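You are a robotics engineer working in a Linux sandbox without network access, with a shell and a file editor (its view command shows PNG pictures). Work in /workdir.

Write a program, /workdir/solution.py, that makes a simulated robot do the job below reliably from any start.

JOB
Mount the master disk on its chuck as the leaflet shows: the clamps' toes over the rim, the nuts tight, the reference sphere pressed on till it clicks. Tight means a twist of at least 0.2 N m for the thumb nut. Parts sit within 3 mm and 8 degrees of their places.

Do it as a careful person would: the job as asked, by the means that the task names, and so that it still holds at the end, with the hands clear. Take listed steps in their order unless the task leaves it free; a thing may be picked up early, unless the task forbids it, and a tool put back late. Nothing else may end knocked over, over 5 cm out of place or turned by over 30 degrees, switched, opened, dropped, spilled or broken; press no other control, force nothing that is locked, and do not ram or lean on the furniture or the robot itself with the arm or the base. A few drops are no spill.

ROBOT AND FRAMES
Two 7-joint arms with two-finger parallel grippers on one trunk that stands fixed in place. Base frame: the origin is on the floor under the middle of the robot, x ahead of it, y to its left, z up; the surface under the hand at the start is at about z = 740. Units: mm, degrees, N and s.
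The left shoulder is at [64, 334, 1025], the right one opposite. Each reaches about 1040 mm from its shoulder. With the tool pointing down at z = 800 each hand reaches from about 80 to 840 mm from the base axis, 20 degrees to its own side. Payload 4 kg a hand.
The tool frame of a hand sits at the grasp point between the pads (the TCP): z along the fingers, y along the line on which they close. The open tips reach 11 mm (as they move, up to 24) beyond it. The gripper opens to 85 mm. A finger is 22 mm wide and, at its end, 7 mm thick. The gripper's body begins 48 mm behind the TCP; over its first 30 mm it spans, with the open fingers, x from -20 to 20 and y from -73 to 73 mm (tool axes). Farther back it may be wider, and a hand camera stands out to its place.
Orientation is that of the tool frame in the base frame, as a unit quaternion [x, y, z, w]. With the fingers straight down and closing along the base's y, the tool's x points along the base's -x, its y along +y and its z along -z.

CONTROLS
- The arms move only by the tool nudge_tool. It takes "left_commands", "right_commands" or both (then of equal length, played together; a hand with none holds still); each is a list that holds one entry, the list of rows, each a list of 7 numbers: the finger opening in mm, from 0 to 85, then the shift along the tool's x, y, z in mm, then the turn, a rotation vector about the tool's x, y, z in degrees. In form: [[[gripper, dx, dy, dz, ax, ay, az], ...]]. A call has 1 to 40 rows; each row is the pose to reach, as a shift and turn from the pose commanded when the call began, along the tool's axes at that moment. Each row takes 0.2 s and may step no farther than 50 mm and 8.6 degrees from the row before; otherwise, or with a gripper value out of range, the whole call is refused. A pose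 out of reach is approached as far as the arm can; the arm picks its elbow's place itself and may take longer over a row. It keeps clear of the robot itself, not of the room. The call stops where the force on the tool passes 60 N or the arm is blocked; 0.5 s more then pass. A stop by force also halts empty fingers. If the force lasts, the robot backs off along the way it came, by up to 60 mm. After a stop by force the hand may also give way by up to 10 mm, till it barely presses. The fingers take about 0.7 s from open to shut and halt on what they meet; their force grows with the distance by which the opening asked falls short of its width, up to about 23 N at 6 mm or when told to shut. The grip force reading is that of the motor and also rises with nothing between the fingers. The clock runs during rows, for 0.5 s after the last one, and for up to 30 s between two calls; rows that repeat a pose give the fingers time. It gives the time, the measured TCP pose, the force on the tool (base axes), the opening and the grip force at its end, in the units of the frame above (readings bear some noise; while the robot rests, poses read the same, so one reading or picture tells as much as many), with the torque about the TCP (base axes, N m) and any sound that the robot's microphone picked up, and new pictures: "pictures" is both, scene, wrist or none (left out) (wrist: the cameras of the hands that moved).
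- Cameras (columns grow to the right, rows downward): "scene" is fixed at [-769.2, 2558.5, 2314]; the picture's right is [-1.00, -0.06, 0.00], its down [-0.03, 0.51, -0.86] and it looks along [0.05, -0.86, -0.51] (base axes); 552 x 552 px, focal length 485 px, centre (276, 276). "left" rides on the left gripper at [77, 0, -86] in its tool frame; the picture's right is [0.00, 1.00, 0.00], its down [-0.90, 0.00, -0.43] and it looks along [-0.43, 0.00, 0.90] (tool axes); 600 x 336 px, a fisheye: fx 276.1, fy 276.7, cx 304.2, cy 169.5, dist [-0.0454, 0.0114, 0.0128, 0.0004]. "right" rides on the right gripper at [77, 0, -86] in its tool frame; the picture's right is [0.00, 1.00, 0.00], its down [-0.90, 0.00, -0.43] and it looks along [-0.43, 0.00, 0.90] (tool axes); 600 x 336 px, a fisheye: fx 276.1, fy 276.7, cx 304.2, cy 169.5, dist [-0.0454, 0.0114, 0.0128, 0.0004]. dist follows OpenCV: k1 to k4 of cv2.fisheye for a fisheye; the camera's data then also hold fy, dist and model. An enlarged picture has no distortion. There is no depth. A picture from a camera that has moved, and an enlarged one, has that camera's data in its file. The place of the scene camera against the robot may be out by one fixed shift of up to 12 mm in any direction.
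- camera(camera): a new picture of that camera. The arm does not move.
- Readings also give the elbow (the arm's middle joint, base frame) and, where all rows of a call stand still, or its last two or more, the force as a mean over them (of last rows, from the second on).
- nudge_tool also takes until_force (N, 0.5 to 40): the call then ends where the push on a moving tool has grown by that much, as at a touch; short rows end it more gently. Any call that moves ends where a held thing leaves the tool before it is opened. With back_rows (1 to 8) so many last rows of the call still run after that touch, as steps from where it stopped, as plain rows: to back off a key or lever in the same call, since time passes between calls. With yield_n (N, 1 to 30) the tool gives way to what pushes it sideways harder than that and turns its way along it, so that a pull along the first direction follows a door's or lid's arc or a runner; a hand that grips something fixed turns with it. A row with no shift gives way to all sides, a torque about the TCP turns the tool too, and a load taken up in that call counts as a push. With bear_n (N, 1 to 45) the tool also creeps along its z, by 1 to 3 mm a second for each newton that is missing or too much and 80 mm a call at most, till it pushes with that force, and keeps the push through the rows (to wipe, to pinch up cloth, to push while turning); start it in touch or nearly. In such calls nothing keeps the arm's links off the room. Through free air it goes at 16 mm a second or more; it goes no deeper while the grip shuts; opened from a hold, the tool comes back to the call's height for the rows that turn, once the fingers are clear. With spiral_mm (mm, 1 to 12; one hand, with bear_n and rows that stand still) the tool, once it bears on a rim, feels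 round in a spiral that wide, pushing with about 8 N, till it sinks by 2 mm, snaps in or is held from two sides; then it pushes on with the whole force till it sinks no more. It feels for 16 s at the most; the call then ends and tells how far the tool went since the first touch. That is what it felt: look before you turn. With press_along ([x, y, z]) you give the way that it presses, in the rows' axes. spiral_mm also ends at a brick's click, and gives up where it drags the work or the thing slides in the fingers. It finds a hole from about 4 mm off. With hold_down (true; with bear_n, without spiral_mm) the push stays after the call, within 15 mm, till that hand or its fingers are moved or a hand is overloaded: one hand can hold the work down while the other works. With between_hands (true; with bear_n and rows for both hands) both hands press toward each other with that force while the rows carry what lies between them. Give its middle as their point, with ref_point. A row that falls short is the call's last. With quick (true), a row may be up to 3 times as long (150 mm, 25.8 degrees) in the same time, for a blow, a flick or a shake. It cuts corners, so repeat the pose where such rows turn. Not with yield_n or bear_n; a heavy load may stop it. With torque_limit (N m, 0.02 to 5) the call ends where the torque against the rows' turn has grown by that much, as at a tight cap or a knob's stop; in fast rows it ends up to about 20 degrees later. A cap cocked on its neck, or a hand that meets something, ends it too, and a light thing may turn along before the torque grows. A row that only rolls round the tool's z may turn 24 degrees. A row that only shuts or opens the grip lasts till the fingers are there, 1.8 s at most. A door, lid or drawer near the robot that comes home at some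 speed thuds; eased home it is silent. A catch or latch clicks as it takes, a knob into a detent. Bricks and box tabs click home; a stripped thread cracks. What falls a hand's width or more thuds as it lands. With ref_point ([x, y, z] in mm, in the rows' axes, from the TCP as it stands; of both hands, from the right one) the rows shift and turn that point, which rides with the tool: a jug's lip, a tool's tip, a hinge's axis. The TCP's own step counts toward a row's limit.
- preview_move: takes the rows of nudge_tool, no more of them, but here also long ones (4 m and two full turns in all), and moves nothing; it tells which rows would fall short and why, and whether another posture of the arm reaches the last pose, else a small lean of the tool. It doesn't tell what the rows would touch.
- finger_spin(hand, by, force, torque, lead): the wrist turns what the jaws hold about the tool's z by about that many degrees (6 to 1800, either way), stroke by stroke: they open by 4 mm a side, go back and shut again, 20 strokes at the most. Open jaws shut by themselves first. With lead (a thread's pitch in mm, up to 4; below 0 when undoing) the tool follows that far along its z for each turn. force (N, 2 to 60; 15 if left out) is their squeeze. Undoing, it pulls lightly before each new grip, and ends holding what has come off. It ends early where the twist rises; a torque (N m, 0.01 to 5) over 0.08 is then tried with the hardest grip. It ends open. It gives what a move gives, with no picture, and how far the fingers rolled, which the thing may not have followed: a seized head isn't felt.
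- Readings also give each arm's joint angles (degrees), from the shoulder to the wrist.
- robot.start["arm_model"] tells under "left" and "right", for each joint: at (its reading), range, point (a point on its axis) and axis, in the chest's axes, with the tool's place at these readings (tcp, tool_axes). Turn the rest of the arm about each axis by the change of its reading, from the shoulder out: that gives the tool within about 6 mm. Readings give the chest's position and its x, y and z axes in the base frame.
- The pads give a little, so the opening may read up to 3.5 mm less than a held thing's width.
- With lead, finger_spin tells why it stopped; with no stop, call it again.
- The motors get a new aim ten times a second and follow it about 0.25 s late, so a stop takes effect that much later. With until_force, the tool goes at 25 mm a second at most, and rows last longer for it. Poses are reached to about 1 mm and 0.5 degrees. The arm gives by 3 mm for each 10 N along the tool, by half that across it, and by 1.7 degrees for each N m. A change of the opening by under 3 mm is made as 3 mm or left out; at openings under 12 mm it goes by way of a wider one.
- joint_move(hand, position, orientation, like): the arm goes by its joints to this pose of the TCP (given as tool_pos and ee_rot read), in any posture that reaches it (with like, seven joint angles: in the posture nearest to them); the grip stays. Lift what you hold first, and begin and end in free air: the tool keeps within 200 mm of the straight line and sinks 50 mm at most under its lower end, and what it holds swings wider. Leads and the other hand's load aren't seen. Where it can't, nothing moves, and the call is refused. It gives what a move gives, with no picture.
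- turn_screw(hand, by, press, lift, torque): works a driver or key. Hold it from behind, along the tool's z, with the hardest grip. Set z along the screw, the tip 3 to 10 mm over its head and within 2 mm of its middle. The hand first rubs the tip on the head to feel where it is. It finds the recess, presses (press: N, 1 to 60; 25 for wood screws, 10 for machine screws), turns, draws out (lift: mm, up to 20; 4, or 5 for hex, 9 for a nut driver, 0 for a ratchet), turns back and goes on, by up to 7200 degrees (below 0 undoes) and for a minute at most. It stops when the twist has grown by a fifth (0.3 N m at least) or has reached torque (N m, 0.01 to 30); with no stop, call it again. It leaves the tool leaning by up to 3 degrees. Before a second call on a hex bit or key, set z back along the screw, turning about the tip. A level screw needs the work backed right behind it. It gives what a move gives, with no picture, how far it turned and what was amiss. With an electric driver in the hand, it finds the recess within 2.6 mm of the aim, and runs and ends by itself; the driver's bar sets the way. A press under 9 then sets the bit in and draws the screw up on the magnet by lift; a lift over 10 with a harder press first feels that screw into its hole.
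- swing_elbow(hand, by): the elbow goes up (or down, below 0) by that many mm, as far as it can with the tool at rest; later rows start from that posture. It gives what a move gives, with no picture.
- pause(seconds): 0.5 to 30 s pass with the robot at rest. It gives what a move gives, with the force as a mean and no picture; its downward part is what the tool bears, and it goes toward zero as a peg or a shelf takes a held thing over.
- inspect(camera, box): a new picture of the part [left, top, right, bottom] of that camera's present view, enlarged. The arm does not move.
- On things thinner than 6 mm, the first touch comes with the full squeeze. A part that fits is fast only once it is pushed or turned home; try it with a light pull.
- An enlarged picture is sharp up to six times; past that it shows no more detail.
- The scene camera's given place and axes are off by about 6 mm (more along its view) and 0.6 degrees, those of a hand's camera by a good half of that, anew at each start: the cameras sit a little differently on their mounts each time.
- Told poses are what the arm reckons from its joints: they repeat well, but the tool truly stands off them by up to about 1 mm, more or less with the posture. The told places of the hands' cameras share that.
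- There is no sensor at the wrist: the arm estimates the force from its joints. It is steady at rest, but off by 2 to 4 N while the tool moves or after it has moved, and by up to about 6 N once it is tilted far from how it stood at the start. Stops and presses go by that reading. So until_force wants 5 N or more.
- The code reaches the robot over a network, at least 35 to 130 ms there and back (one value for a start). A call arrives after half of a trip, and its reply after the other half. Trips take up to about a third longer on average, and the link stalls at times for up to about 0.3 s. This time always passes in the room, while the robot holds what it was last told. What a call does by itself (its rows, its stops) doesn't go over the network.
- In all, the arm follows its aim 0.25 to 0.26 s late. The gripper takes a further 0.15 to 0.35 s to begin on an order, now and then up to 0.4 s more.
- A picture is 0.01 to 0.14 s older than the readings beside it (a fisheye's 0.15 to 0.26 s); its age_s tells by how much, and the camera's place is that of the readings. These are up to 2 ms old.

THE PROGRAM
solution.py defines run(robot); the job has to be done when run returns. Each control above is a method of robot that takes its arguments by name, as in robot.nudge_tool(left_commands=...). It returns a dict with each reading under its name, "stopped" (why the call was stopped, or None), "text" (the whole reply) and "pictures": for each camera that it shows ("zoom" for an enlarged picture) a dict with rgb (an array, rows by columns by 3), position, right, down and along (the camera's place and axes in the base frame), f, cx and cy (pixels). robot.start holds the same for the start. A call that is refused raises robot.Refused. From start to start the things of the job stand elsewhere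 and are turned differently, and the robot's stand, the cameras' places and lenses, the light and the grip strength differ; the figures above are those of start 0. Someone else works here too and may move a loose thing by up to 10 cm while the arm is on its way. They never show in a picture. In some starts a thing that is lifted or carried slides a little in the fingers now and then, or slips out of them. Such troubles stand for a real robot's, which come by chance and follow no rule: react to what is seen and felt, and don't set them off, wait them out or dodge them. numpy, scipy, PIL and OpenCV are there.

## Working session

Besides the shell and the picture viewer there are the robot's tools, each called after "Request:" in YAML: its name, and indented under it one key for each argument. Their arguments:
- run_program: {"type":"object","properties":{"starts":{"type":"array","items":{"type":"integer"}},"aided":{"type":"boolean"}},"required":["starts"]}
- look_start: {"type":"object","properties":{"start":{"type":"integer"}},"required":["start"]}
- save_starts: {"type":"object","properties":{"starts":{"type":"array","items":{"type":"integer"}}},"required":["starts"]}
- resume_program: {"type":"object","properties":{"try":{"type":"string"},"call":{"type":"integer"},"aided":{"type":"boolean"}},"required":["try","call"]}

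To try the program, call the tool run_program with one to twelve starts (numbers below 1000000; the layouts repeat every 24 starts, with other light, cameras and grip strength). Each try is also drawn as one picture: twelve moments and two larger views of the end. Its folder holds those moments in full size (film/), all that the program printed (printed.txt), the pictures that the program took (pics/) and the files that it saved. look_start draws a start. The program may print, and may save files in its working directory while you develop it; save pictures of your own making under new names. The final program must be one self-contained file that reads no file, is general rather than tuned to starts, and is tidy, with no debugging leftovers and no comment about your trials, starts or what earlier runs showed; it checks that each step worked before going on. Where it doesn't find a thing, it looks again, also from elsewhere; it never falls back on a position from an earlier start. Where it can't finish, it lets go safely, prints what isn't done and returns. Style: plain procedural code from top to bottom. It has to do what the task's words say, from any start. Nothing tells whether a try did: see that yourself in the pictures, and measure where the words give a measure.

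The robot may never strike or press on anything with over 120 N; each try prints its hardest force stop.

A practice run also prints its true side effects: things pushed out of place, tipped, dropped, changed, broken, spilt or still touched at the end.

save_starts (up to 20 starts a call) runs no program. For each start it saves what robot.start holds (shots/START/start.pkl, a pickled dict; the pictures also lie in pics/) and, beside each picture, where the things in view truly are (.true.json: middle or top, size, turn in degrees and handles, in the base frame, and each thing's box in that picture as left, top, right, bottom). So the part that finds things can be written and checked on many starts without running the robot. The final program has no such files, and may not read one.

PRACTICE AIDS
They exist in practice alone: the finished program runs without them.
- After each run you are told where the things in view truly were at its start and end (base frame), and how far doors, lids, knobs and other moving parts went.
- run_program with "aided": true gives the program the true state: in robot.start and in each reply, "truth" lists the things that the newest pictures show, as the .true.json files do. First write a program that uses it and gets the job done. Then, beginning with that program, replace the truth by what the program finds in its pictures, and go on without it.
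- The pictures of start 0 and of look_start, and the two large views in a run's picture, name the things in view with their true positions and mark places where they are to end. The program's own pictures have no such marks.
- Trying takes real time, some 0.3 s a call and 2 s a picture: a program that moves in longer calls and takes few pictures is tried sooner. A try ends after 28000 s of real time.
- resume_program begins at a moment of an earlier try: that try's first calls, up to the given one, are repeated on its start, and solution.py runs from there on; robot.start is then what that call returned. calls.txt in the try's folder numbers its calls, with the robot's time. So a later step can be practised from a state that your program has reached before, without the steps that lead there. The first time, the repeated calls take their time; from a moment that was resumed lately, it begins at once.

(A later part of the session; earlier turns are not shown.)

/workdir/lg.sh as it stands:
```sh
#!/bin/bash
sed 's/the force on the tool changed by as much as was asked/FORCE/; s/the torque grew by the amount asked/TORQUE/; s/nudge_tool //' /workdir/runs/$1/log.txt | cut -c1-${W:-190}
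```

```bash
cd /workdir; ls -la --time-style=full-iso runs/031_start*/ | grep -E "ck_|log|film.png|:$" | awk '{print $7, $9, $1}' | cut -c1-60 | head -70; ./lg.sh 031_start40 | head -150
```

```text
  runs/031_start39/:
17:02:48.459713925 ck_106.z -rw-r--r--
17:03:36.439715936 ck_131.z -rw-r--r--
17:05:10.855719893 ck_177.z -rw-r--r--
17:06:54.167724223 ck_224.z -rw-r--r--
17:08:42.467728762 ck_269.z -rw-r--r--
17:00:28.991708079 ck_32.z -rw-r--r--
17:18:37.711753710 ck_406.z -rw-r--r--
17:29:37.295781355 ck_531.z -rw-r--r--
17:01:27.143710517 ck_58.z -rw-r--r--
17:40:05.827807698 ck_656.z -rw-r--r--
17:02:08.459712248 ck_82.z -rw-r--r--
00:00:00.000000000 film.png -rw-r--r--
17:42:44.751814359 log.pkl -rw-r--r--
17:42:44.455814346 log.txt -rw-r--r--
  runs/031_start40/:
17:03:01.099714455 ck_112.z -rw-r--r--
17:03:50.319716518 ck_137.z -rw-r--r--
17:05:26.735720559 ck_182.z -rw-r--r--
17:06:28.175723134 ck_210.z -rw-r--r--
17:07:29.943725722 ck_235.z -rw-r--r--
17:00:32.571708229 ck_32.z -rw-r--r--
17:01:32.095710724 ck_60.z -rw-r--r--
17:02:16.963712605 ck_86.z -rw-r--r--
00:00:00.000000000 film.png -rw-r--r--
17:09:12.071730003 log.pkl -rw-r--r--
17:09:11.883729995 log.txt -rw-r--r--
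  runs/031_start41/:
17:02:36.639713429 ck_111.z -rw-r--r--
17:03:22.623715357 ck_137.z -rw-r--r--
17:05:48.127721455 ck_201.z -rw-r--r--
17:07:12.115724975 ck_243.z -rw-r--r--
17:08:14.947727609 ck_271.z -rw-r--r--
17:00:24.195707878 ck_32.z -rw-r--r--
17:17:56.751751993 ck_403.z -rw-r--r--
17:28:28.415778468 ck_527.z -rw-r--r--
17:01:19.387710192 ck_59.z -rw-r--r--
17:02:00.195711902 ck_86.z -rw-r--r--
00:00:00.000000000 film.png -rw-r--r--
19:00:59.792011138 log.pkl -rw-r--r--
19:00:57.648011048 log.txt -rw-r--r--
  runs/031_start44/:
17:02:51.567714055 ck_112.z -rw-r--r--
17:04:50.735719050 ck_176.z -rw-r--r--
17:06:19.515722771 ck_220.z -rw-r--r--
17:08:07.158822909 ck_266.z -rw-r--r--
17:00:29.827708114 ck_32.z -rw-r--r--
17:17:33.763751030 ck_419.z -rw-r--r--
17:30:28.767783512 ck_570.z -rw-r--r--
17:01:28.431710571 ck_59.z -rw-r--r--
17:41:41.359811702 ck_708.z -rw-r--r--
17:50:48.959834653 ck_830.z -rw-r--r--
17:02:09.323712285 ck_86.z -rw-r--r--
00:00:00.000000000 film.png -rw-r--r--
17:56:06.811847975 log.pkl -rw-r--r--
17:56:06.311847954 log.txt -rw-r--r--
 survey 0 call 20
REST 0 call 32
 v 10 near rest ([557.0, -216.0, 740.3], 0) 0.94
 plan pitch 0 turn 31 w 22 then None score -0.07
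 v 11 near rest ([556.7, -215.7, 740.3], 0) 0.94
  lower left -2.42 [-0.17, 0.09]
 took rest gap 21.6 call 45
 v 12 grip [-0.0, -0.02, 27.0] was [-0.11, 0.0, 26.99] tilt [0.21, 0.06] 0.83 gap 21.6
 v 12 seat [0.05, -0.05, -0.14] 0.86
 goal [734.45, -339.98, 782.13] off [-0.25, 0.08, 11.57] call 52
  lower left 1.47 [-0.35, -0.72]
 v 13 seat [-0.2, 0.28, -0.03] 0.88
 v 13 seated rest True [-0.2, -0.15, 0.44] [0.02, -0.11, -0.0] 0.97 call 60 t 101.9
REST 1 call 60
 v 14 near rest ([592.8, -257.8, 740.3], 0) 0.96
 plan pitch 0 turn 37 w 22 then None score -0.05
 v 15 near rest ([592.8, -257.8, 740.3], 0) 0.95
  lower left -2.44 [0.59, 0.46]
 took rest gap 22.1 call 72
 v 16 grip [0.77, -0.01, 26.98] was [0.72, 0.0, 26.97] tilt [-0.03, -0.02] 0.82 gap 22.1
 v 16 seat [-0.19, 0.09, -0.12] 0.84
 goal [681.03, -439.36, 782.13] off [-0.23, -0.44, 11.57] call 78
  lower left 1.17 [-0.23, -0.24]
 v 17 seat [0.0, 0.29, -0.24] 0.87
 v 17 seated rest True [0.07, -0.09, 0.38] [0.05, 0.07, -0.0] 0.95 call 86 t 141.0
REST 2 call 86
 v 18 near rest ([553.9, -344.7, 740.3], 0) 0.95
 plan pitch 10 turn 47 w 22 then None score -2.64
 v 19 near rest ([554.3, -344.6, 740.3], 0) 0.95
  lower left -3.31 [-0.19, -0.14]
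 took rest gap 22.1 call 98
 v 20 grip [4.08, 0.02, 28.09] was [4.09, 0.0, 28.08] tilt [-10.15, -0.15] 0.78 gap 22.1
 v 20 seat [-0.27, 0.03, -0.07] 0.91
 goal [793.04, -437.01, 783.57] off [-0.34, 0.01, 12.73] call 104
  lower left 0.83 [-0.14, -0.59]
 v 21 seat [-0.17, 0.2, -0.37] 0.91
 v 21 seated rest True [-0.02, -0.06, 0.63] [0.08, -0.03, -0.0] 0.97 call 112 t 179.9
DISK 3 call 112
 v 22 near disk ([768.3, -213.0, 745.1], 6) 0.9
 plan pitch 4 turn 20 w 30 then None score -1.79
 v 23 near disk ([768.4, -213.3, 745.2], 6) 0.8
  lower left -2.82 [0.36, -0.25]
 took disk gap 30.0 call 124
 v 24 grip [4.88, -0.02, 31.59] was [4.82, 0.0, 31.77] tilt [-10.15, 0.06] 0.88 gap 30.0
 v 24 seat [0.01, 0.12, -0.07] 0.85
 goal [735.77, -405.9, 801.15] off [-0.17, 0.1, 12.75] call 130
  lower left -0.25 [0.73, -0.7]
 v 25 seat [-0.14, 0.29, -0.28] 0.84
 v 25 seated disk True [0.09, -1.03, -0.12] [-0.1, 0.26, 0.0] 0.92 call 137 t 219.0
CLAMP 4 call 137
 v 26 near clamp ([646.9, -638.4, 740.3], 0) 0.9
 plan pitch 0 turn 164 w 38.6 then 0 score -13.35
 v 27 near clamp ([647.8, -638.5, 740.3], 0) 0.97
  lower left -3.02 [-0.02, 0.2]
 took clamp gap 38.9 call 149
  lower left -3.8 [-0.27, 0.2]
  lower left -0.6 [0.03, -0.3]
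 set down [420.0, -660.0, 740.27] call 155
 v 28 near clamp ([419.8, -660.6, 740.2], 0) 0.97
 plan pitch -10 turn 105 w 20 then None score -2.54
 v 29 near clamp ([420.3, -661.0, 740.2], 0) 1.0
  lower left -2.87 [0.5, -0.1]
 took clamp gap 19.9 call 167
 v 30 grip [-4.42, 0.04, 32.7] was [-4.5, 0.0, 32.68] tilt [10.36, 0.01] 0.89 gap 19.9
 v 30 seat [0.16, -0.04, 0.01] 0.76
 goal [804.03, -363.64, 788.24] off [-0.23, -0.06, 38.56] call 173
  lower left 1.16 [0.47, 0.14]
 v 31 seat [0.02, 0.08, -0.06] 0.89
 v 31 seated clamp True [-0.05, -0.12, 0.25] [0.27, -0.07, -0.1] 0.94 call 182 t 309.4
CLAMP 5 call 182
 v 32 near clamp ([586.3, -609.7, 740.2], 0) 0.96
 plan pitch 0 turn 154 w 34.67 then 0 score -26.43
 v 33 near clamp ([526.0, -420.5, 740.3], 0) 0.89
 plan pitch 0 turn 74 w 20 then None score -0.52
 v 34 near clamp ([526.1, -420.5, 740.3], 0) 0.93
  lower left -2.93 [0.1, -0.43]
 took clamp gap 19.9 call 197
 v 35 grip [-0.21, -0.03, 32.15] was [-0.38, -0.0, 32.13] tilt [0.02, -0.0] 0.75 gap 19.9
 v 35 seat [0.09, -0.28, 0.04] 0.95
 goal [665.25, -367.55, 787.46] off [-0.05, 0.35, 38.14] call 202
  lower left 1.04 [0.15, -0.15]
 v 36 seat [-0.11, 0.24, -0.16] 0.83
 v 36 seated clamp True [0.23, 0.07, 0.07] [-0.42, 0.34, 0.06] 0.89 call 210 t 361.9
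CLAMP 6 call 210
 v 37 near clamp ([586.2, -609.8, 740.2], 0) 0.95
 plan pitch 0 turn 184 w 20 then None score -26.01
 v 38 near clamp ([587.3, -609.4, 740.3], 0) 1.0
  lower left -3.33 [0.86, -0.88]
 took clamp gap 19.9 call 222
 v 39 grip [-0.59, 0.1, 31.65] was [-1.01, 0.0, 31.63] tilt [-0.2, 0.1] 0.92 gap 19.9
 v 39 seat [-0.16, -0.09, 0.07] 0.84
 goal [738.88, -487.21, 786.99] off [-0.18, -0.29, 38.51] call 227
  lower left 1.21 [0.22, -0.09]
 v 40 seat [-0.2, 0.33, -0.16] 0.84
 v 40 seated clamp True [0.01, -0.05, 1.18] [0.31, -0.25, 1.09] 0.89 call 235 t 408.3
NUT 7 call 235
 v 41 near nut ([519.5, -733.2, 740.3], 0) 0.95
 plan pitch -18 turn 56 w 26 then None score -3.77
 v 42 near nut ([519.2, -733.3, 740.3], 0) 0.79
  lower left -2.91 [0.48, 0.29]
 took nut gap 25.5 call 247
 v 43 grip [-6.54, 0.02, 27.36] was [-6.17, 0.0, 27.37] tilt [17.91, -0.28] 0.74 gap 25.5
 v 43 seat [0.03, -0.15, -0.05] 0.81
 goal [803.97, -364.92, 810.26] off [-0.27, -0.28, 10.34] call 253
  lower left 0.44 [-0.07, 0.52]
  # 258 row 2 : the arm was blocked {'stops so far': 1} pos [801.1, -359.0, 818.1] F [7.2, 1.1, -8.7] gap 25.2
  go from [804.1, -361.3, 816.5] [-1.4, 69.1, -21.6, 35.8, 38.7, 71.5, -74.9] to [804.1, -361.3, 842.32] yaw 121.3 {'step': 12} lean 161.66 got [801.1, -359.0, 818.1] 121.58 [-0.9, 69.9, -21
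  ! 258 bring_over a move didn't arrive: stopped in row 2 (right hand): the arm was blocked; the commanded pose is now the measured one
  # 259  {'stops so far': 1} pos [797.5, -358.4, 822.9] F [9.9, 0.9, -13.8] gap 25.5
  # 260 row 2 : the arm was blocked {'stops so far': 2} pos [797.7, -356.8, 819.6] F [8.3, 1.0, -9.2] gap 25.2
  go from [801.1, -359.0, 818.1] [-0.9, 69.9, -21.0, 33.0, 36.9, 74.2, -72.8] to [801.1, -359.0, 842.55] yaw 121.58 {'step': 12} lean 162.87 got [797.7, -356.8, 819.6] 121.89 [-0.6, 70.1, -2
  ! 260 free_hand a move didn't arrive: stopped in row 2 (right hand): the arm was blocked; the commanded pose is now the measured one
  # 261  {'stops so far': 2} pos [793.9, -356.6, 825.2] F [8.0, 0.9, -13.7] gap 25.5
  # 262 row 2 : the arm was blocked {'stops so far': 3} pos [795.5, -355.1, 821.4] F [6.5, 1.7, -10.7] gap 25.2
  go from [797.7, -356.8, 819.6] [-0.6, 70.1, -20.3, 31.8, 35.5, 75.7, -71.5] to [797.7, -356.8, 842.73] yaw 121.89 {'step': 12} lean 163.7 got [795.5, -355.1, 821.4] 121.99 [-0.1, 70.6, -19
  ! 262 free_hand a move didn't arrive: stopped in row 2 (right hand): the arm was blocked; the commanded pose is now the measured one
  # 263  {'stops so far': 3} pos [791.3, -354.7, 825.9] F [6.9, 1.9, -13.5] gap 25.5
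  # 264 row 2 : the arm was blocked {'stops so far': 4} pos [793.0, -353.4, 821.8] F [6.3, 2.8, -9.3] gap 25.2
  go from [795.5, -355.1, 821.4] [-0.1, 70.6, -19.5, 30.0, 34.3, 77.6, -70.2] to [795.5, -355.1, 842.88] yaw 121.99 {'step': 12} lean 164.19 got [793.0, -353.4, 821.8] 122.36 [0.6, 71.6, -18
  ! 264 free_hand a move didn't arrive: stopped in row 2 (right hand): the arm was blocked; the commanded pose is now the measured one
  # 265  {'stops so far': 4} pos [789.7, -353.4, 826.3] F [7.6, 1.2, -13.1] gap 25.5
  # 266 row 2 : the arm was blocked {'stops so far': 5} pos [791.3, -352.0, 823.2] F [7.0, 2.3, -10.3] gap 25.2
  go from [793.0, -353.4, 821.8] [0.6, 71.6, -18.7, 27.2, 33.3, 80.1, -68.7] to [793.0, -353.4, 843.04] yaw 122.36 {'step': 12} lean 164.62 got [791.3, -352.0, 823.2] 122.6 [1.1, 72.4, -18.0
  ! 266 free_hand a move didn't arrive: stopped in row 2 (right hand): the arm was blocked; the commanded pose is now the measured one
  # 267  {'stops so far': 5} pos [788.4, -352.6, 829.0] F [6.6, 0.5, -13.5] gap 25.5
  # 268 row 2 : the arm was blocked {'stops so far': 6} pos [789.9, -351.1, 824.7] F [5.9, 1.0, -9.7] gap 25.2
  go from [791.3, -352.0, 823.2] [1.1, 72.4, -18.0, 24.8, 32.2, 82.3, -67.3] to [791.3, -352.0, 843.18] yaw 122.6 {'step': 12} lean 165.13 got [789.9, -351.1, 824.7] 122.79 [1.6, 73.5, -17.4
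  ! 268 free_hand a move didn't arrive: stopped in row 2 (right hand): the arm was blocked; the commanded pose is now the measured one
  # 269  {'stops so far': 6} pos [787.2, -352.3, 830.9] F [7.9, 1.4, -12.1] gap 25.2
  # 270 row 2 : the arm was blocked {'stops so far': 7} pos [789.0, -350.4, 826.9] F [7.2, 0.1, -10.0] gap 25.2
  go from [789.9, -351.1, 824.7] [1.6, 73.5, -17.4, 21.7, 31.4, 84.7, -65.8] to [789.9, -351.1, 843.26] yaw 122.79 {'step': 12} lean 165.34 got [789.0, -350.4, 826.9] 123.03 [2.0, 74.2, -16.
  ! 270 free_hand a move didn't arrive: stopped in row 2 (right hand): the arm was blocked; the commanded pose is now the measured one
  ! 270 mount_part a move didn't arrive: stopped in row 2 (right hand): the arm was blocked; the commanded pose is now the measured one
  # 271 row 2 : the held thing left the tool {'stops so far': 7} pos [786.9, -352.0, 851.0] F [-0.9, -0.8, -0.4] gap 0.0
  go from [789.0, -350.4, 826.9] [2.0, 74.2, -16.8, 19.5, 30.7, 86.5, -64.6] to [789.0, -350.4, 843.34] yaw 123.03 {'step': 12} lean 165.43 got [786.9, -352.0, 851.0] 122.78 [2.2, 73.1, -16.
  ! 271 free_hand a move didn't arrive: stopped in row 2 (right hand): the held thing left the tool; the commanded pose is now the measured one
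grip force 35.3
```

View /workdir/runs/031_start40/film.png

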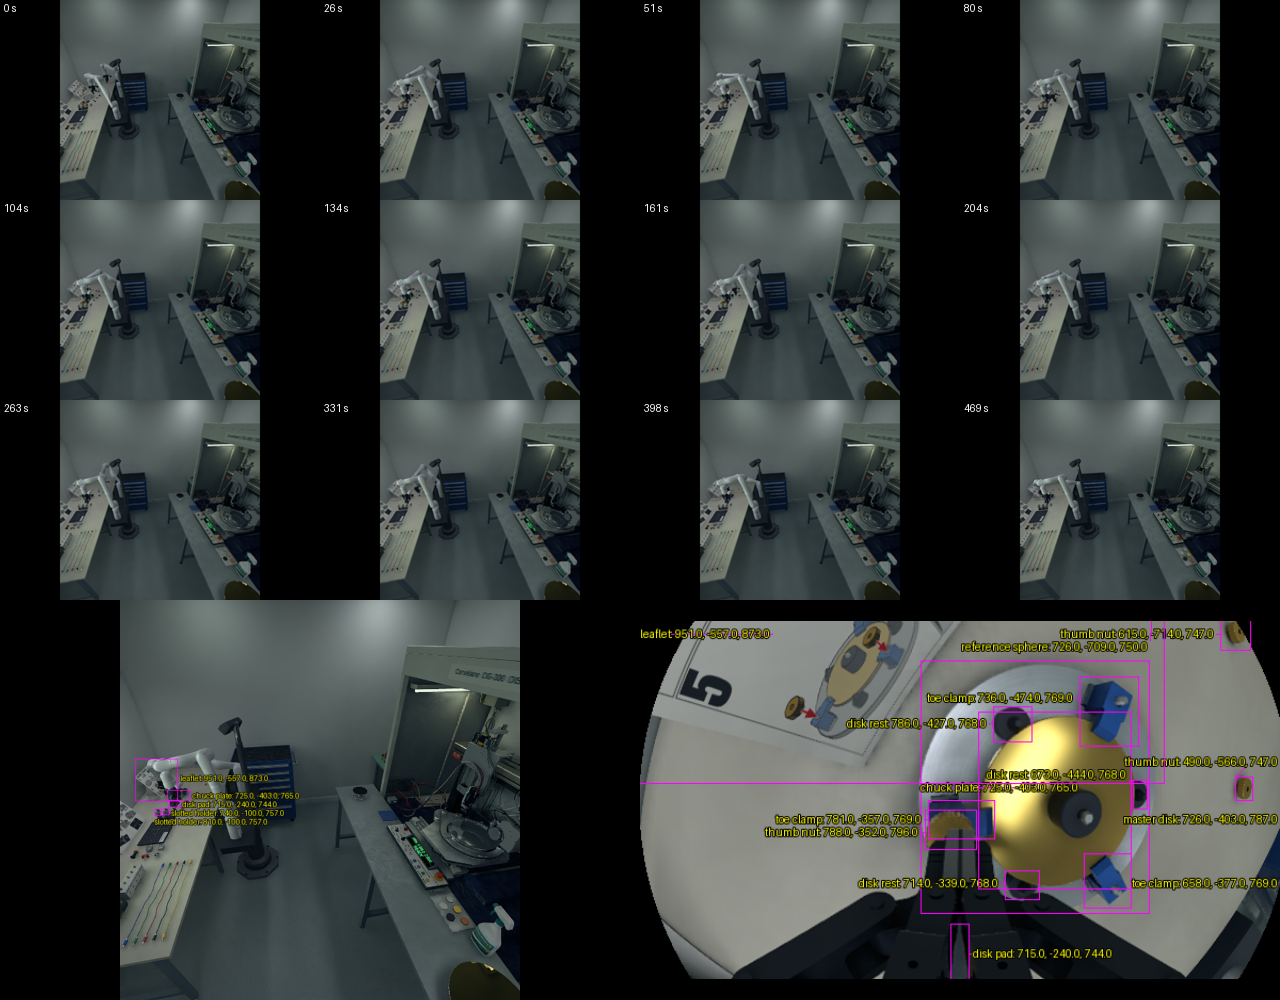

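```bash
cd /workdir; sed -n '252,260p' runs/031_start40/calls.txt | cut -c1-400; for r in 023_start0 023_start8 029_start8 029_start13 029_start14; do echo $r; ls -lt --time-style=+%T runs/$r/ | grep -E "ck_|log.txt" | awk '{printf "%s %s; ", $6, $7}'; echo; done; nproc; uptime
```

```text
252 440.1 s inspect
253 441.4 s nudge_tool
254 443.1 s nudge_tool
255 447.5 s nudge_tool
256 449.3 s nudge_tool
257 450.6 s nudge_tool
258 452.1 s nudge_tool
259 453.3 s nudge_tool
260 454.8 s nudge_tool
023_start0
11:57:28 log.txt; 11:38:26 ck_180.z; 11:37:26 ck_154.z; 11:36:20 ck_130.z; 11:35:18 ck_107.z; 11:34:21 ck_83.z; 11:33:30 ck_59.z; 11:32:31 ck_32.z; 
023_start8
12:20:57 log.txt; 11:53:12 ck_422.z; 11:39:47 ck_225.z; 11:38:39 ck_201.z; 11:36:48 ck_158.z; 11:35:22 ck_131.z; 11:34:17 ck_106.z; 11:33:25 ck_82.z; 11:32:40 ck_57.z; 11:31:49 ck_32.z; 
029_start8
15:35:28 log.txt; 14:48:08 ck_1025.z; 14:34:03 ck_861.z; 14:24:23 ck_679.z; 14:17:56 ck_538.z; 14:16:03 ck_493.z; 14:10:29 ck_364.z; 14:08:17 ck_298.z; 14:04:26 ck_179.z; 14:03:51 ck_153.z; 14:00:00 ck_32.z; 
029_start13
15:43:32 log.txt; 14:41:32 ck_898.z; 14:30:53 ck_772.z; 14:21:57 ck_608.z; 14:17:50 ck_523.z; 14:16:08 ck_479.z; 14:10:36 ck_357.z; 14:08:05 ck_288.z; 14:06:02 ck_219.z; 14:05:09 ck_194.z; 14:00:11 ck_32.z; 
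029_start14
14:37:57 log.txt; 14:23:18 ck_603.z; 14:21:50 ck_559.z; 14:18:14 ck_492.z; 14:15:36 ck_426.z; 14:02:54 ck_128.z; 14:02:04 ck_101.z; 14:00:00 ck_32.z; 
2
 19:05:30 up 12:09,  0 users,  load average: 0.02, 0.22, 0.40
```

```bash
cd /workdir; W=170 ./lg.sh 031_start41 | sed -n '/^CLAMP 4/,$p' | grep -v "^  lower left" | head -150
```

```text
CLAMP 4 call 137
 v 26 near clamp ([550.5, -670.3, 740.1], 0) 0.97
 plan pitch 0 turn 188 w 20 then None score -0.84
 v 27 near clamp ([535.5, -666.3, 740.1], 0) 0.0
  ! 144 pick the clamp isn't where it was
 survey 0.0 call 165
 v 34 plate again [-2.53, -0.97] ([0.3, 0.1, -0.3], np.float64(-120.0)) 0.84
 v 35 seat [0.17, 0.22, -0.02] 0.81
 v 35 seated clamp False [-0.03, 0.03, 2.4] [0.22, -0.03, 0.65] 0.14 call 173 t 274.9
 v 36 near clamp ([491.0, -608.6, 740.1], 0) 0.98
 plan pitch 0 turn 327 w 20 then None score -6.06
 v 37 near clamp ([491.5, -608.2, 740.1], 0) 0.89
 took clamp gap 20.0 call 186
 v 38 grip [0.34, -0.09, 31.87] was [0.05, -0.0, 31.84] tilt [-0.08, 0.04] 0.79 gap 20.0
 v 38 seat [-0.04, 0.31, -0.2] 0.9
 goal [617.49, -371.39, 786.78] off [-0.29, -0.11, 38.02] call 193
 v 39 seat [0.13, 0.09, 0.0] 0.85
 v 39 seated clamp True [0.24, 0.07, 0.78] [-0.14, 0.08, 0.31] 0.9 call 201 t 328.2
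CLAMP 5 call 201
 v 40 near clamp ([485.5, -648.1, 740.1], 0) 0.97
 plan pitch 0 turn 97 w 38.6 then 0 score -11.19
 v 41 near clamp ([485.7, -648.5, 740.1], 0) 0.98
 took clamp gap 39.2 call 213
  # 216 row 7 : FORCE  pos [426.9, -696.2, 770.1] F [-0.6, 0.8, 3.3] gap 38.8
 set down [420.0, -700.0, 740.1] call 218
 v 42 near clamp ([419.1, -700.0, 740.2], 0) 0.94
 plan pitch 0 turn 76 w 20 then None score -0.21
 v 43 near clamp ([419.3, -699.9, 740.2], 0) 0.99
 took clamp gap 20.0 call 230
 v 44 grip [0.79, 0.01, 32.53] was [0.27, 0.0, 32.5] tilt [-0.11, -0.3] 0.92 gap 20.0
 v 44 seat [-0.11, 0.06, 0.0] 0.85
 goal [614.51, -511.43, 787.64] off [0.39, 0.13, 38.16] call 235
 v 45 seat [-0.04, 0.39, -0.15] 0.82
 v 45 seated clamp True [-0.13, -0.28, 0.82] [0.44, 0.1, 0.48] 0.93 call 243 t 402.9
CLAMP 6 call 243
 v 46 near clamp ([725.5, -580.6, 740.1], 0) 0.98
 plan pitch 0 turn 178 w 20 then None score -7.21
 v 47 near clamp ([726.4, -580.7, 740.1], 0) 0.92
 took clamp gap 20.0 call 255
 v 48 grip [-0.23, -0.02, 31.96] was [-0.18, 0.0, 31.94] tilt [-0.47, 0.02] 0.93 gap 20.0
 v 48 seat [0.04, 0.06, 0.08] 0.91
 goal [737.05, -444.87, 787.14] off [0.55, -0.73, 38.26] call 263
 v 49 seat [0.05, 0.22, -0.16] 0.71
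 v 49 seated clamp True [0.03, 0.08, 0.62] [0.04, 0.26, -0.03] 0.82 call 271 t 450.9
NUT 7 call 271
 v 50 near nut ([427.2, -493.8, 740.1], 0) 0.97
 plan pitch 0 turn 53 w 26 then None score -0.76
 v 51 near nut ([427.0, -494.0, 740.1], 0) 0.98
 took nut gap 25.2 call 283
 v 52 grip [0.0, -0.04, 26.62] was [-0.03, 0.0, 26.62] tilt [-0.03, -0.23] 0.94 gap 25.2
 v 52 seat [0.27, 0.08, -0.13] 0.69
 goal [618.09, -371.93, 808.6] off [-0.29, -0.17, 11.2] call 289
  # 290 row 5 : FORCE  pos [617.8, -371.7, 815.1] F [0.3, 1.3, 3.3] gap 25.2
  # 292 row 6 : FORCE  pos [617.6, -372.3, 814.7] F [-1.4, -0.9, 0.9] gap 25.2
 strokes 1926! 1945s 2192! 2210s 2235! 2250s! 2268s 2287s 2286.81
 v 53 seat [0.01, 0.12, -0.12] 0.83
 v 53 seated nut True [-0.01, 0.06, 0.17] [-0.13, 0.01, -0.0] 0.82 call 403 t 785.2
NUT 8 call 403
 v 54 near nut ([659.8, -605.1, 740.1], 0) 0.95
 plan pitch 0 turn 54 w 26 then None score -0.76
 v 55 near nut ([659.7, -605.0, 740.1], 0) 0.97
 took nut gap 25.6 call 415
 v 56 grip [0.7, -0.02, 27.32] was [0.15, -0.0, 27.31] tilt [-0.2, 0.13] 0.96 gap 25.6
 v 56 seat [0.14, 0.02, 0.01] 0.87
 goal [614.01, -512.52, 809.44] off [-0.01, 0.22, 11.36] call 421
  # 422 row 4 : FORCE  pos [614.1, -512.3, 816.7] F [-0.8, -0.5, 2.6] gap 25.6
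  # 424 row 6 : FORCE  pos [614.2, -511.9, 816.3] F [-0.3, -1.4, 0.0] gap 25.2
 strokes 1890! 1909s 2186! 2193s! 2195s! 2214s 2233s 2232.96
 v 57 seat [0.18, 0.02, -0.23] 0.76
 v 57 seated nut True [0.08, 0.03, -0.15] [-0.05, 0.03, 0.0] 0.72 call 527 t 1096.6
NUT 9 call 527
 v 58 near nut ([660.5, -710.1, 740.1], 0) 0.77
 v 58 ANY nut ([660.9, -709.8, 739.5], 1) 0.78 spot [662.0, -710.0]
 plan pitch -9 turn 107 w 26 then None score -2.64
 v 60 near nut ([660.5, -710.0, 739.5], 1) 0.93
 took nut gap 26.0 call 542
 v 61 grip [-3.89, -0.04, 27.32] was [-3.87, 0.0, 27.33] tilt [10.31, 0.2] 0.83 gap 26.0
 v 61 seat [-0.18, 0.28, -0.11] 0.88
 goal [736.55, -445.43, 809.57] off [-0.35, 0.13, 10.23] call 548
  # 549 row 5 : FORCE  pos [736.9, -445.3, 816.2] F [-0.5, 1.0, 3.3] gap 26.0
  # 552 row 3 : the held thing left the tool  pos [737.3, -443.7, 846.3] F [0.4, 0.1, 0.9] gap 0.0
  go from [737.0, -444.3, 815.5] [3.9, 61.2, 25.7, 52.0, -15.1, 64.3, -51.4] to [737.0, -444.3, 841.7] yaw 114.5 {'step': 12} lean 169.72 got [737.3, -443.7, 846.3] 114.6
  ! 552 bring_over a move didn't arrive: stopped in row 3 (right hand): the held thing left the tool; the commanded pose is now the measured one
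 survey 0.0 call 572
 v 68 plate again [-4.53, -0.97] ([0.3, 0.1, -0.3], np.float64(-119.9)) 0.71
 v 69 seat [0.19, 0.27, -0.08] 0.8
 v 69 seated nut False [-0.06, -0.01, 5.86] [0.03, -0.08, -0.0] 0.78 call 580 t 1215.4
 v 70 near nut ([635.5, -423.2, 774.1], 0) 0.23
 v 70 ANY nut ([620.3, -406.9, 763.1], 31) 0.25 spot [637.38, -407.97]
 v 72 near nut ([614.1, -422.4, 774.1], 0) 0.22
 v 72 ANY nut None 0.0 spot [618.19, -431.78]
 v 74 near nut ([636.7, -456.0, 774.1], 0) 0.25
 v 74 ANY nut ([651.4, -448.5, 788.5], 92) 0.26 spot [621.46, -462.18]
 v 76 near nut ([660.7, -492.0, 774.1], 0) 0.13
 v 76 ANY nut ([641.8, -494.5, 803.1], 106) 0.29 spot [645.27, -481.37]
 v 78 near nut ([662.8, -483.3, 774.1], 0) 0.2
 v 78 ANY nut ([659.4, -493.5, 812.6], 109) 0.22 spot [675.68, -478.1]
 v 80 near nut ([681.5, -460.1, 774.1], 0) 0.21
 v 80 ANY nut None 0.0 spot [694.86, -454.29]
 v 82 near nut ([687.8, -437.6, 774.1], 0) 0.12
 v 82 ANY nut ([684.6, -443.3, 792.4], 11) 0.31 spot [691.59, -423.88]
 v 84 near nut ([652.6, -412.5, 774.1], 0) 0.21
 v 84 ANY nut ([641.9, -417.0, 806.5], 88) 0.24 spot [667.78, -404.7]
 survey 40 call 649
 v 92 plate again [-4.53, 1.03] ([0.3, 0.5, -0.4], np.float64(0.2)) 0.72
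 v 93 near nut ([638.7, -421.4, 774.1], 0) 0.21
 v 93 ANY nut ([620.6, -395.8, 775.5], 104) 0.28 spot [637.38, -407.97]
 v 95 near nut ([614.2, -422.3, 774.1], 0) 0.23
 v 95 ANY nut None 0.0 spot [618.19, -431.78]
 v 97 near nut ([636.1, -455.8, 774.1], 0) 0.23
 v 97 ANY nut ([650.9, -448.1, 787.1], 90) 0.41 spot [621.46, -462.18]
 v 99 near nut ([660.6, -491.8, 774.1], 0) 0.16
 v 99 ANY nut ([642.4, -465.1, 803.7], 48) 0.28 spot [645.27, -481.37]
 v 101 near nut ([663.8, -482.4, 774.1], 0) 0.22
 v 101 ANY nut ([648.5, -472.1, 795.1], 90) 0.24 spot [675.68, -478.1]
 v 103 near nut ([681.5, -460.2, 774.1], 0) 0.21
 v 103 ANY nut None 0.0 spot [694.86, -454.29]
 v 105 near nut ([685.6, -439.4, 774.1], 0) 0.21
 v 105 ANY nut ([681.5, -442.1, 799.4], 11) 0.33 spot [691.59, -423.88]
 v 107 near nut ([651.8, -414.1, 774.1], 0) 0.17
 v 107 ANY nut ([643.6, -414.8, 805.7], 82) 0.27 spot [667.78, -404.7]
 survey -40 call 721
 v 115 plate again [-4.53, -2.97] ([0.3, 0.1, -0.3], np.float64(0.1)) 0.73
 v 116 near nut ([636.9, -422.5, 774.1], 0) 0.26
 v 116 ANY nut ([608.9, -418.8, 807.6], 120) 0.23 spot [637.38, -407.97]
 v 118 near nut ([614.6, -421.5, 774.1], 0) 0.25
 v 118 ANY nut None 0.0 spot [618.19, -431.78]
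 v 120 near nut ([636.3, -456.2, 774.1], 0) 0.26
 v 120 ANY nut ([650.9, -449.2, 790.1], 92) 0.26 spot [621.46, -462.18]
 v 122 near nut ([660.6, -492.1, 774.1], 0) 0.12
 v 122 ANY nut ([641.7, -494.2, 802.7], 105) 0.3 spot [645.27, -481.37]
 v 124 near nut ([663.6, -481.3, 774.1], 0) 0.24
 v 124 ANY nut ([652.2, -466.2, 797.9], 90) 0.31 spot [675.68, -478.1]
 v 126 near nut ([680.2, -462.6, 774.1], 0) 0.21
 v 126 ANY nut None 0.0 spot [694.86, -454.29]
 v 128 near nut ([687.6, -437.7, 774.1], 0) 0.13
 v 128 ANY nut ([692.1, -389.8, 769.3], 176) 0.6 spot [691.59, -423.88]
 plan pitch 0 turn 120 w 26 then 176 score -14.17
 v 130 near nut ([690.3, -390.3, 769.3], 176) 0.71
  # 773 row 12 : FORCE  pos [690.0, -390.8, 797.7] F [-0.4, -1.3, 4.8] gap 36.4
  # 774 row 6 : FORCE  pos [690.1, -390.4, 797.9] F [-0.8, -1.6, 5.1] gap 36.4
  # 775 row 7 : FORCE  pos [690.2, -390.5, 797.8] F [-0.7, -1.1, 4.4] gap 36.4
  ! 775 pick the fingers met something above the nut
 survey 0.0 call 796
 v 137 plate again [-4.53, -0.97] ([0.5, 0.3, -0.4], np.float64(0.1)) 0.73
 v 138 seat [-0.11, 0.17, -0.1] 0.78
 v 138 seated nut False [-0.0, -0.06, 5.8] [0.06, 0.02, 0.0] 0.8 call 804 t 1958.6
 v 139 near nut ([637.0, -422.4, 774.1], 0) 0.19
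 v 139 ANY nut ([608.2, -418.8, 807.6], 125) 0.29 spot [637.38, -407.97]
 v 141 near nut ([614.7, -421.7, 774.1], 0) 0.26
```

```bash
cd /workdir; W=170 ./lg.sh 031_start44 | sed -n '/^DISK 3/,$p' | grep -v "^  lower left" | head -150; W=170 ./lg.sh 031_start39 | grep -E "strokes|#|ANY|grip force"
```

```text
DISK 3 call 112
 v 22 near disk ([749.3, -171.5, 745.8], 0) 0.81
 plan pitch 10 turn 47 w 30 then None score -1.68
 v 23 near disk ([749.2, -171.1, 745.7], 0) 0.82
  # 124 row 6 : the held thing left the tool  pos [748.4, -172.3, 845.8] F [0.8, -0.3, 0.2] gap 0.0
  go from [749.0, -171.7, 778.4] [16.8, 65.7, 21.2, 47.8, -30.0, 64.8, -116.5] to [749.0, -171.7, 846.34] yaw 59.98 {'step': 12} lean 170.28 got [748.4, -172.3, 845.8] 59
  ! 124 pick a move didn't arrive: stopped in row 6 (right hand): the held thing left the tool; the commanded pose is now the measured one
 survey 0.0 call 144
 v 30 plate again [-1.95, 0.15] ([0.2, 0.0, 0.1], np.float64(-0.1)) 0.86
 v 31 seat [0.3, -0.05, -0.18] 0.79
 v 31 seated disk False [0.31, 0.59, 7.35] [0.08, -0.27, -0.0] 0.12 call 152 t 246.2
 v 32 near disk ([750.3, -171.2, 745.6], 0) 0.81
 plan pitch 10 turn 47 w 30 then None score -1.68
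 v 33 near disk ([750.4, -171.8, 745.7], 0) 0.82
 took disk gap 30.0 call 164
 v 34 grip [4.66, 0.01, 31.99] was [4.92, 0.0, 32.13] tilt [-9.89, 0.02] 0.82 gap 30.0
 v 34 seat [0.04, -0.03, -0.12] 0.88
 goal [727.37, -372.86, 800.48] off [0.33, -0.14, 12.92] call 169
 v 35 seat [0.22, -0.06, -0.28] 0.82
 v 35 seated disk True [-0.09, -0.06, -0.18] [-0.23, 0.21, 0.0] 0.92 call 176 t 283.0
CLAMP 4 call 176
 v 36 near clamp ([560.7, -573.6, 739.2], 0) 0.96
 plan pitch 0 turn 29 w 38.6 then 0 score -11.08
 v 37 near clamp ([560.7, -573.5, 739.2], 0) 0.98
 took clamp gap 38.9 call 188
  # 191 row 7 : FORCE  pos [446.6, -554.5, 772.5] F [1.8, 0.4, 1.2] gap 38.9
  # 192 row 4 : FORCE  pos [446.5, -554.5, 772.5] F [1.0, -0.5, 1.9] gap 38.9
  # 193 row 4 : FORCE  pos [446.6, -554.4, 772.4] F [2.1, 0.0, 1.8] gap 38.9
 set down [440.0, -560.0, 739.29] call 195
 v 38 near clamp ([439.8, -560.2, 739.3], 0) 0.94
 plan pitch -10 turn 75 w 20 then None score -2.3
 v 39 near clamp ([439.8, -560.5, 739.3], 0) 1.0
 took clamp gap 19.9 call 207
 v 40 grip [-4.47, -0.01, 32.42] was [-4.62, -0.0, 32.41] tilt [9.98, 0.08] 0.91 gap 19.9
 v 40 seat [0.2, -0.3, -0.02] 0.77
 goal [807.87, -370.16, 786.97] off [-0.37, 0.26, 37.63] call 213
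 v 41 seat [-0.19, 0.01, -0.08] 0.67
 v 41 seated clamp True [0.05, 0.05, 0.75] [0.23, 0.29, 0.57] 0.79 call 220 t 367.5
CLAMP 5 call 220
 v 42 near clamp ([694.6, -621.2, 739.3], 0) 0.93
 plan pitch 0 turn 165 w 38.6 then 0 score -14.06
 v 43 near clamp ([695.5, -621.2, 739.2], 0) 0.95
 took clamp gap 39.1 call 232
  # 235 row 7 : FORCE  pos [446.1, -554.5, 770.9] F [1.4, -0.6, 2.4] gap 38.9
  # 236 row 4 : FORCE  pos [446.0, -554.5, 770.9] F [2.1, 0.0, 1.0] gap 38.9
  # 237 row 4 : FORCE  pos [446.1, -554.6, 770.9] F [2.2, -0.1, 0.6] gap 38.9
 set down [440.0, -560.0, 739.29] call 239
 v 44 near clamp ([439.6, -560.0, 739.3], 0) 0.94
 plan pitch 0 turn 255 w 20 then None score -1.1
 v 45 near clamp ([440.1, -559.6, 739.2], 0) 0.87
 took clamp gap 19.9 call 252
 v 46 grip [-0.1, -0.06, 32.08] was [-0.13, -0.0, 32.07] tilt [-0.22, 0.04] 0.88 gap 19.9
 v 46 seat [0.2, -0.07, -0.1] 0.89
 goal [685.79, -303.45, 786.27] off [-0.09, 0.35, 38.33] call 258
 v 47 seat [0.28, 0.01, -0.13] 0.81
 v 47 seated clamp True [-0.07, -0.03, 0.21] [-0.14, -0.17, 0.55] 0.92 call 266 t 456.2
CLAMP 6 call 266
 v 48 near clamp ([620.7, -556.4, 739.3], 0) 0.91
 plan pitch 0 turn 27 w 20 then None score -1.58
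 v 49 near clamp ([620.8, -555.9, 739.3], 0) 0.94
  # 278 row 7 : the held thing left the tool  pos [620.7, -556.0, 837.8] F [0.9, -0.8, -0.9] gap 0.0
  go from [620.2, -555.9, 771.4] [-4.8, 59.2, 36.2, 70.8, -35.4, 60.7, -131.0] to [620.2, -555.9, 845.39] yaw 4.47 {'step': 12} lean 179.74 got [620.7, -556.0, 837.8] 4.4
  ! 278 pick a move didn't arrive: stopped in row 7 (right hand): the held thing left the tool; the commanded pose is now the measured one
 survey 0.0 call 298
 v 56 plate again [2.05, 0.15] ([0.3, 0.1, -0.2], np.float64(-0.1)) 0.81
 v 57 seat [0.17, 0.31, -0.09] 0.77
 v 57 seated clamp False [-0.06, -0.23, 2.09] [0.14, -0.13, 0.1] 0.27 call 306 t 532.7
 v 58 near clamp ([574.9, -572.6, 739.3], 0) 0.38
 v 58 ANY clamp ([587.7, -566.3, 748.3], 90) 0.81 spot [576.0, -574.0]
 plan pitch 0 turn 54 w 38.98 then 90 score -11.02
 v 60 near clamp ([587.6, -566.6, 748.3], 90) 0.87
  ! 321 pick the fingers didn't close on the clamp
 survey 0.0 call 342
 v 67 plate again [2.05, -1.85] ([0.3, 0.1, -0.2], np.float64(-0.2)) 0.81
 v 68 seat [-0.03, 0.37, -0.15] 0.77
 v 68 seated clamp False [-0.07, -0.23, 2.03] [0.07, -0.11, 0.06] 0.24 call 350 t 646.0
 v 69 near clamp ([646.6, -597.4, 739.3], 0) 0.34
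 v 69 ANY clamp ([660.6, -590.4, 747.9], 90) 0.83 spot [650.0, -598.0]
 plan pitch 0 turn 56 w 38.97 then 90 score -12.61
 v 71 near clamp ([660.7, -590.7, 748.0], 90) 0.8
 took clamp gap 38.9 call 365
 set down [480.0, -560.0, 739.29] call 370
 v 72 near clamp ([479.9, -557.4, 739.3], 0) 0.37
 v 72 ANY clamp ([492.1, -547.7, 747.8], 90) 0.89 spot [480.0, -560.0]
 plan pitch 45 turn 76 w 38.92 then 0 score -0.1
 v 74 near clamp ([493.1, -546.2, 748.0], 90) 0.77
 took clamp gap 38.9 call 386
 set down [480.0, -560.0, 739.29] call 391
 v 75 near clamp ([480.2, -559.0, 739.3], 0) 0.94
 plan pitch 0 turn 165 w 20 then None score -1.27
 v 76 near clamp ([481.1, -559.0, 739.2], 0) 0.87
 took clamp gap 19.9 call 403
 v 77 grip [0.09, -0.03, 31.99] was [-0.08, -0.0, 31.96] tilt [-0.13, 0.12] 0.87 gap 19.9
 v 77 seat [0.1, 0.03, -0.17] 0.82
 goal [689.49, -443.38, 786.11] off [0.21, -0.52, 37.49] call 410
 v 78 seat [0.09, 0.31, -0.08] 0.74
 v 78 seated clamp True [0.03, -0.18, 0.16] [0.14, 0.32, 0.06] 0.92 call 419 t 835.5
NUT 7 call 419
 v 79 near nut ([786.3, -581.5, 739.3], 0) 0.71
 v 79 ANY nut ([787.4, -581.9, 737.8], 1) 0.84 spot [788.0, -582.0]
 plan pitch -18 turn 183 w 26 then None score -4.28
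 v 81 near nut ([787.6, -582.0, 737.8], 1) 0.91
 took nut gap 25.9 call 435
 v 82 grip [-5.76, 0.06, 27.1] was [-5.85, 0.0, 27.1] tilt [17.64, -0.01] 0.66 gap 25.9
 v 82 seat [0.15, 0.11, -0.01] 0.83
 goal [807.31, -372.02, 808.84] off [-0.11, -0.08, 10.06] call 440
  # 441 row 5 : FORCE  pos [807.5, -372.0, 814.2] F [0.0, -0.1, 1.3] gap 25.9
  # 443 row 6 : FORCE  pos [808.0, -368.4, 813.5] F [0.9, 0.2, -3.2] gap 25.9
 strokes 465! 483s! 502s 514! 533s 1643! 1662s 2272! 2291s 2325! 2325s! 2327s! 2345s 2345.26
 v 83 seat [-0.05, -0.14, 0.0] 0.71
 v 83 seated nut True [-0.0, -0.1, 0.22] [0.13, 0.05, 0.0] 0.72 call 570 t 1213.6
NUT 8 call 570
 v 84 near nut ([577.3, -484.1, 739.3], 0) 0.98
 plan pitch 0 turn 46 w 26 then None score -0.76
 v 85 near nut ([577.1, -484.1, 739.3], 0) 0.96
 took nut gap 25.9 call 582
 v 86 grip [0.72, -0.01, 27.09] was [0.59, 0.0, 27.09] tilt [-0.15, -0.14] 0.91 gap 25.9
 v 86 seat [0.28, -0.1, -0.08] 0.68
 goal [685.5, -303.85, 808.3] off [-0.5, 0.95, 10.8] call 590
  # 591 row 6 : FORCE  pos [685.5, -303.7, 815.1] F [1.3, -1.1, 1.3] gap 25.9
  # 593 row 6 : FORCE  pos [685.4, -302.9, 814.8] F [-0.1, -0.2, 0.0] gap 25.9
 strokes 324! 343s 1840! 1859s 1982! 2001s 2170! 2171s! 2182s! 2201s 2219s 2219.39
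 v 87 seat [0.22, 0.37, -0.09] 0.84
 v 87 seated nut True [-0.11, 0.07, 0.29] [-0.16, -0.17, 0.0] 0.79 call 708 t 1559.4
NUT 9 call 708
 v 88 near nut ([645.2, -669.5, 739.3], 0) 0.95
 plan pitch 0 turn 44 w 26 then None score -0.77
 v 89 near nut ([645.3, -669.5, 739.3], 0) 0.93
 took nut gap 25.2 call 720
 v 90 grip [0.31, -0.07, 26.13] was [0.0, -0.0, 26.12] tilt [-0.22, 0.43] 0.97 gap 25.2
 v 90 seat [-0.2, 0.19, -0.16] 0.87
 goal [689.0, -443.3, 807.26] off [-0.1, 0.5, 11.04] call 728
  # 729 row 5 : FORCE  pos [689.5, -442.9, 814.3] F [1.9, -0.7, 2.5] gap 25.2
  # 731 row 6 : FORCE  pos [689.3, -443.8, 813.7] F [3.6, -0.6, 1.1] gap 25.2
 strokes 2181! 2186s! 2187s! 2206s 2225s 2225.32
 v 91 seat [-0.22, 0.48, -0.07] 0.78
 v 91 seated nut True [0.1, -0.03, -0.09] [0.05, 0.17, 0.0] 0.78 call 830 t 1871.6
SPHERE 10 call 830
 v 92 near sphere ([509.8, -409.1, 739.3], 0) 0.42
 v 92 near sphere ([515.2, -415.5, 752.4], 100) 0.91
 plan pitch 0 turn 105 w 22 then 100 score -7.22
 v 93 near sphere ([515.6, -415.5, 752.4], 100) 0.94
 took sphere gap 21.6 call 843
  # 844 row 18 : the held thing left the tool {'heard': 'thud'} pos [501.3, -560.0, 873.9] F [0.7, -0.8, -0.1] gap 0.0
  go from [515.2, -408.3, 874.1] [2.9, 31.9, 19.0, 98.8, -12.6, 51.2, -62.4] to [500.1, -560.09, 873.66] yaw 227.8 {'yaw': np.float64(227.80114604616642)} lean 179.4 got 
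  ! 844 set_down a move didn't arrive: stopped in row 18 (right hand): the held thing left the tool; the commanded pose is now the measured one
 survey 0.0 call 865
 v 100 plate again [-3.95, -1.85] ([0.0, -0.4, -0.3], np.float64(119.6)) 0.81
 v 101 seat [-0.04, -0.32, -0.27] 0.89
 v 101 seated sphere False [-0.01, 0.01, 0.04] [-0.04, -0.04, -0.0] 0.12 call 873 t 1962.7
  # 76 row 10 : FORCE  pos [553.2, -395.7, 783.4] F [-0.8, 2.0, 3.4] gap 21.7
  # 100 row 11 : FORCE  pos [661.0, -433.2, 782.9] F [-0.4, 0.5, 3.0] gap 22.0
  # 215 row 9 : FORCE  pos [565.2, -322.0, 810.9] F [0.3, 1.4, 3.2] gap 20.1
  # 289 row 4 : FORCE  pos [697.1, -368.7, 817.5] F [2.0, 1.2, 0.2] gap 25.7
  # 291 row 6 : FORCE  pos [697.2, -368.2, 817.0] F [0.8, 1.7, 0.5] gap 25.7
 strokes 657! 676s 1318! 1337s 1643! 1662s 2185! 2199s! 2217s 2233! 2251s 2270s 2270.15
  # 426 row 6 : FORCE  pos [565.1, -321.6, 815.7] F [-1.0, 2.0, 1.6] gap 26.0
  # 428 row 6 : FORCE  pos [565.0, -322.6, 815.2] F [-0.9, 1.7, 0.9] gap 26.0
 strokes 494! 513s 2185! 2189s! 2198s! 2209s! 2222s! 2221.75
  # 551 row 5 : FORCE  pos [591.2, -459.6, 816.0] F [0.2, 0.5, 0.2] gap 25.7
  # 553 row 6 : FORCE  pos [590.7, -460.2, 815.6] F [0.6, 1.6, 1.0] gap 25.7
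 strokes 1987! 2006s 2188! 2189s! 2190s! 2196s! 2207s! 2206.53
  # 691 row 7 : FORCE  pos [483.3, -523.5, 764.5] F [-0.2, 2.6, 1.1] gap 21.1
  # 712 row 15 : FORCE {'heard': 'snap'} pos [618.8, -383.9, 821.2] F [-0.1, 1.1, 4.6] gap 21.7
grip force 37.6
```

```bash
cd /workdir; W=170 ./lg.sh 031_start41 | grep -B2 -A1 "plan pitch" | tail -24; W=170 ./lg.sh 031_start41 | grep "ANY nut (" | awk '{print $(NF-3)}' | sort -n | tail -12 | tr '\n' ' '; W=170 ./lg.sh 031_start44 | tail -32 | grep -v "lower left"
```

```text
 v 58 near nut ([660.5, -710.1, 740.1], 0) 0.77
 v 58 ANY nut ([660.9, -709.8, 739.5], 1) 0.78 spot [662.0, -710.0]
 plan pitch -9 turn 107 w 26 then None score -2.64
 v 60 near nut ([660.5, -710.0, 739.5], 1) 0.93
--
 v 128 near nut ([687.6, -437.7, 774.1], 0) 0.13
 v 128 ANY nut ([692.1, -389.8, 769.3], 176) 0.6 spot [691.59, -423.88]
 plan pitch 0 turn 120 w 26 then 176 score -14.17
 v 130 near nut ([690.3, -390.3, 769.3], 176) 0.71
--
 v 174 near nut ([687.0, -439.3, 774.1], 0) 0.19
 v 174 ANY nut ([692.3, -389.9, 769.0], 176) 0.59 spot [691.59, -423.88]
 plan pitch 0 turn 180 w 26 then 176 score -15.01
 v 176 near nut ([692.1, -388.4, 769.0], 176) 0.0
--
 v 267 near nut ([687.7, -437.8, 774.1], 0) 0.14
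 v 267 ANY nut ([692.1, -390.0, 768.9], 176) 0.58 spot [691.59, -423.88]
 plan pitch 10 turn 180 w 26 then 176 score -15.05
 v 269 near nut ([693.2, -388.9, 768.9], 176) 0.0
--
 v 290 near nut ([687.8, -439.5, 774.1], 0) 0.14
 v 290 ANY nut ([692.4, -389.9, 769.0], 177) 0.59 spot [691.59, -423.88]
 plan pitch 0 turn 180 w 26 then 177 score -14.49
 v 292 near nut ([692.9, -388.8, 769.0], 177) 0.0
0.35 0.36 0.38 0.41 0.42 0.45 0.53 0.58 0.59 0.59 0.6 0.78  v 103 near sphere ([580.4, -545.3, 752.4], 100) 0.93
 took sphere gap 22.1 call 885
  # 889 row 7 : FORCE  pos [500.2, -560.6, 765.7] F [0.4, -0.7, 1.2] gap 21.6
 set down [500.0, -560.0, 739.29] call 891
 v 104 near sphere ([495.3, -561.3, 739.3], 0) 0.45
 v 104 near sphere ([501.9, -553.9, 752.4], 100) 0.84
 plan pitch 45 turn 79 w 22 then 0 score -0.12
 v 105 near sphere ([502.9, -553.6, 752.4], 100) 0.96
 took sphere gap 21.1 call 904
  # 907 row 7 : FORCE  pos [511.0, -547.7, 762.6] F [3.9, -0.6, 2.9] gap 21.1
 set down [500.0, -560.0, 739.29] call 909
 v 106 near sphere ([499.5, -559.3, 739.3], 0) 0.93
 plan pitch 0 turn 57 w 22 then None score -0.03
 v 107 near sphere ([499.5, -559.5, 739.3], 0) 0.95
 took sphere gap 22.1 call 921
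 v 108 grip [0.45, 0.07, 28.84] was [0.42, -0.0, 28.82] tilt [0.27, -0.1] 0.84 gap 22.1
 v 108 seat [-0.4, -0.6, -0.16] 0.84
 goal [727.98, -372.33, 823.96] off [-0.28, 0.03, 11.44] call 927
  # 929 row 18 : FORCE  pos [729.7, -371.9, 820.5] F [1.9, -0.2, 4.3] gap 21.6
  # 930 row 18 : FORCE  pos [729.7, -372.4, 820.2] F [1.1, 0.8, 3.4] gap 21.6
  # 935  {'heard': 'snap'} pos [729.2, -372.0, 857.4] F [-5.0, 0.4, 22.9] gap 0.0
 v 109 seat [2.09, -0.33, -0.29] 0.86
 v 109 seated sphere True [-0.05, -0.07, 0.17] [0.18, -0.11, 0.0] 0.91 call 941 t 2099.3
grip force 28.7
```

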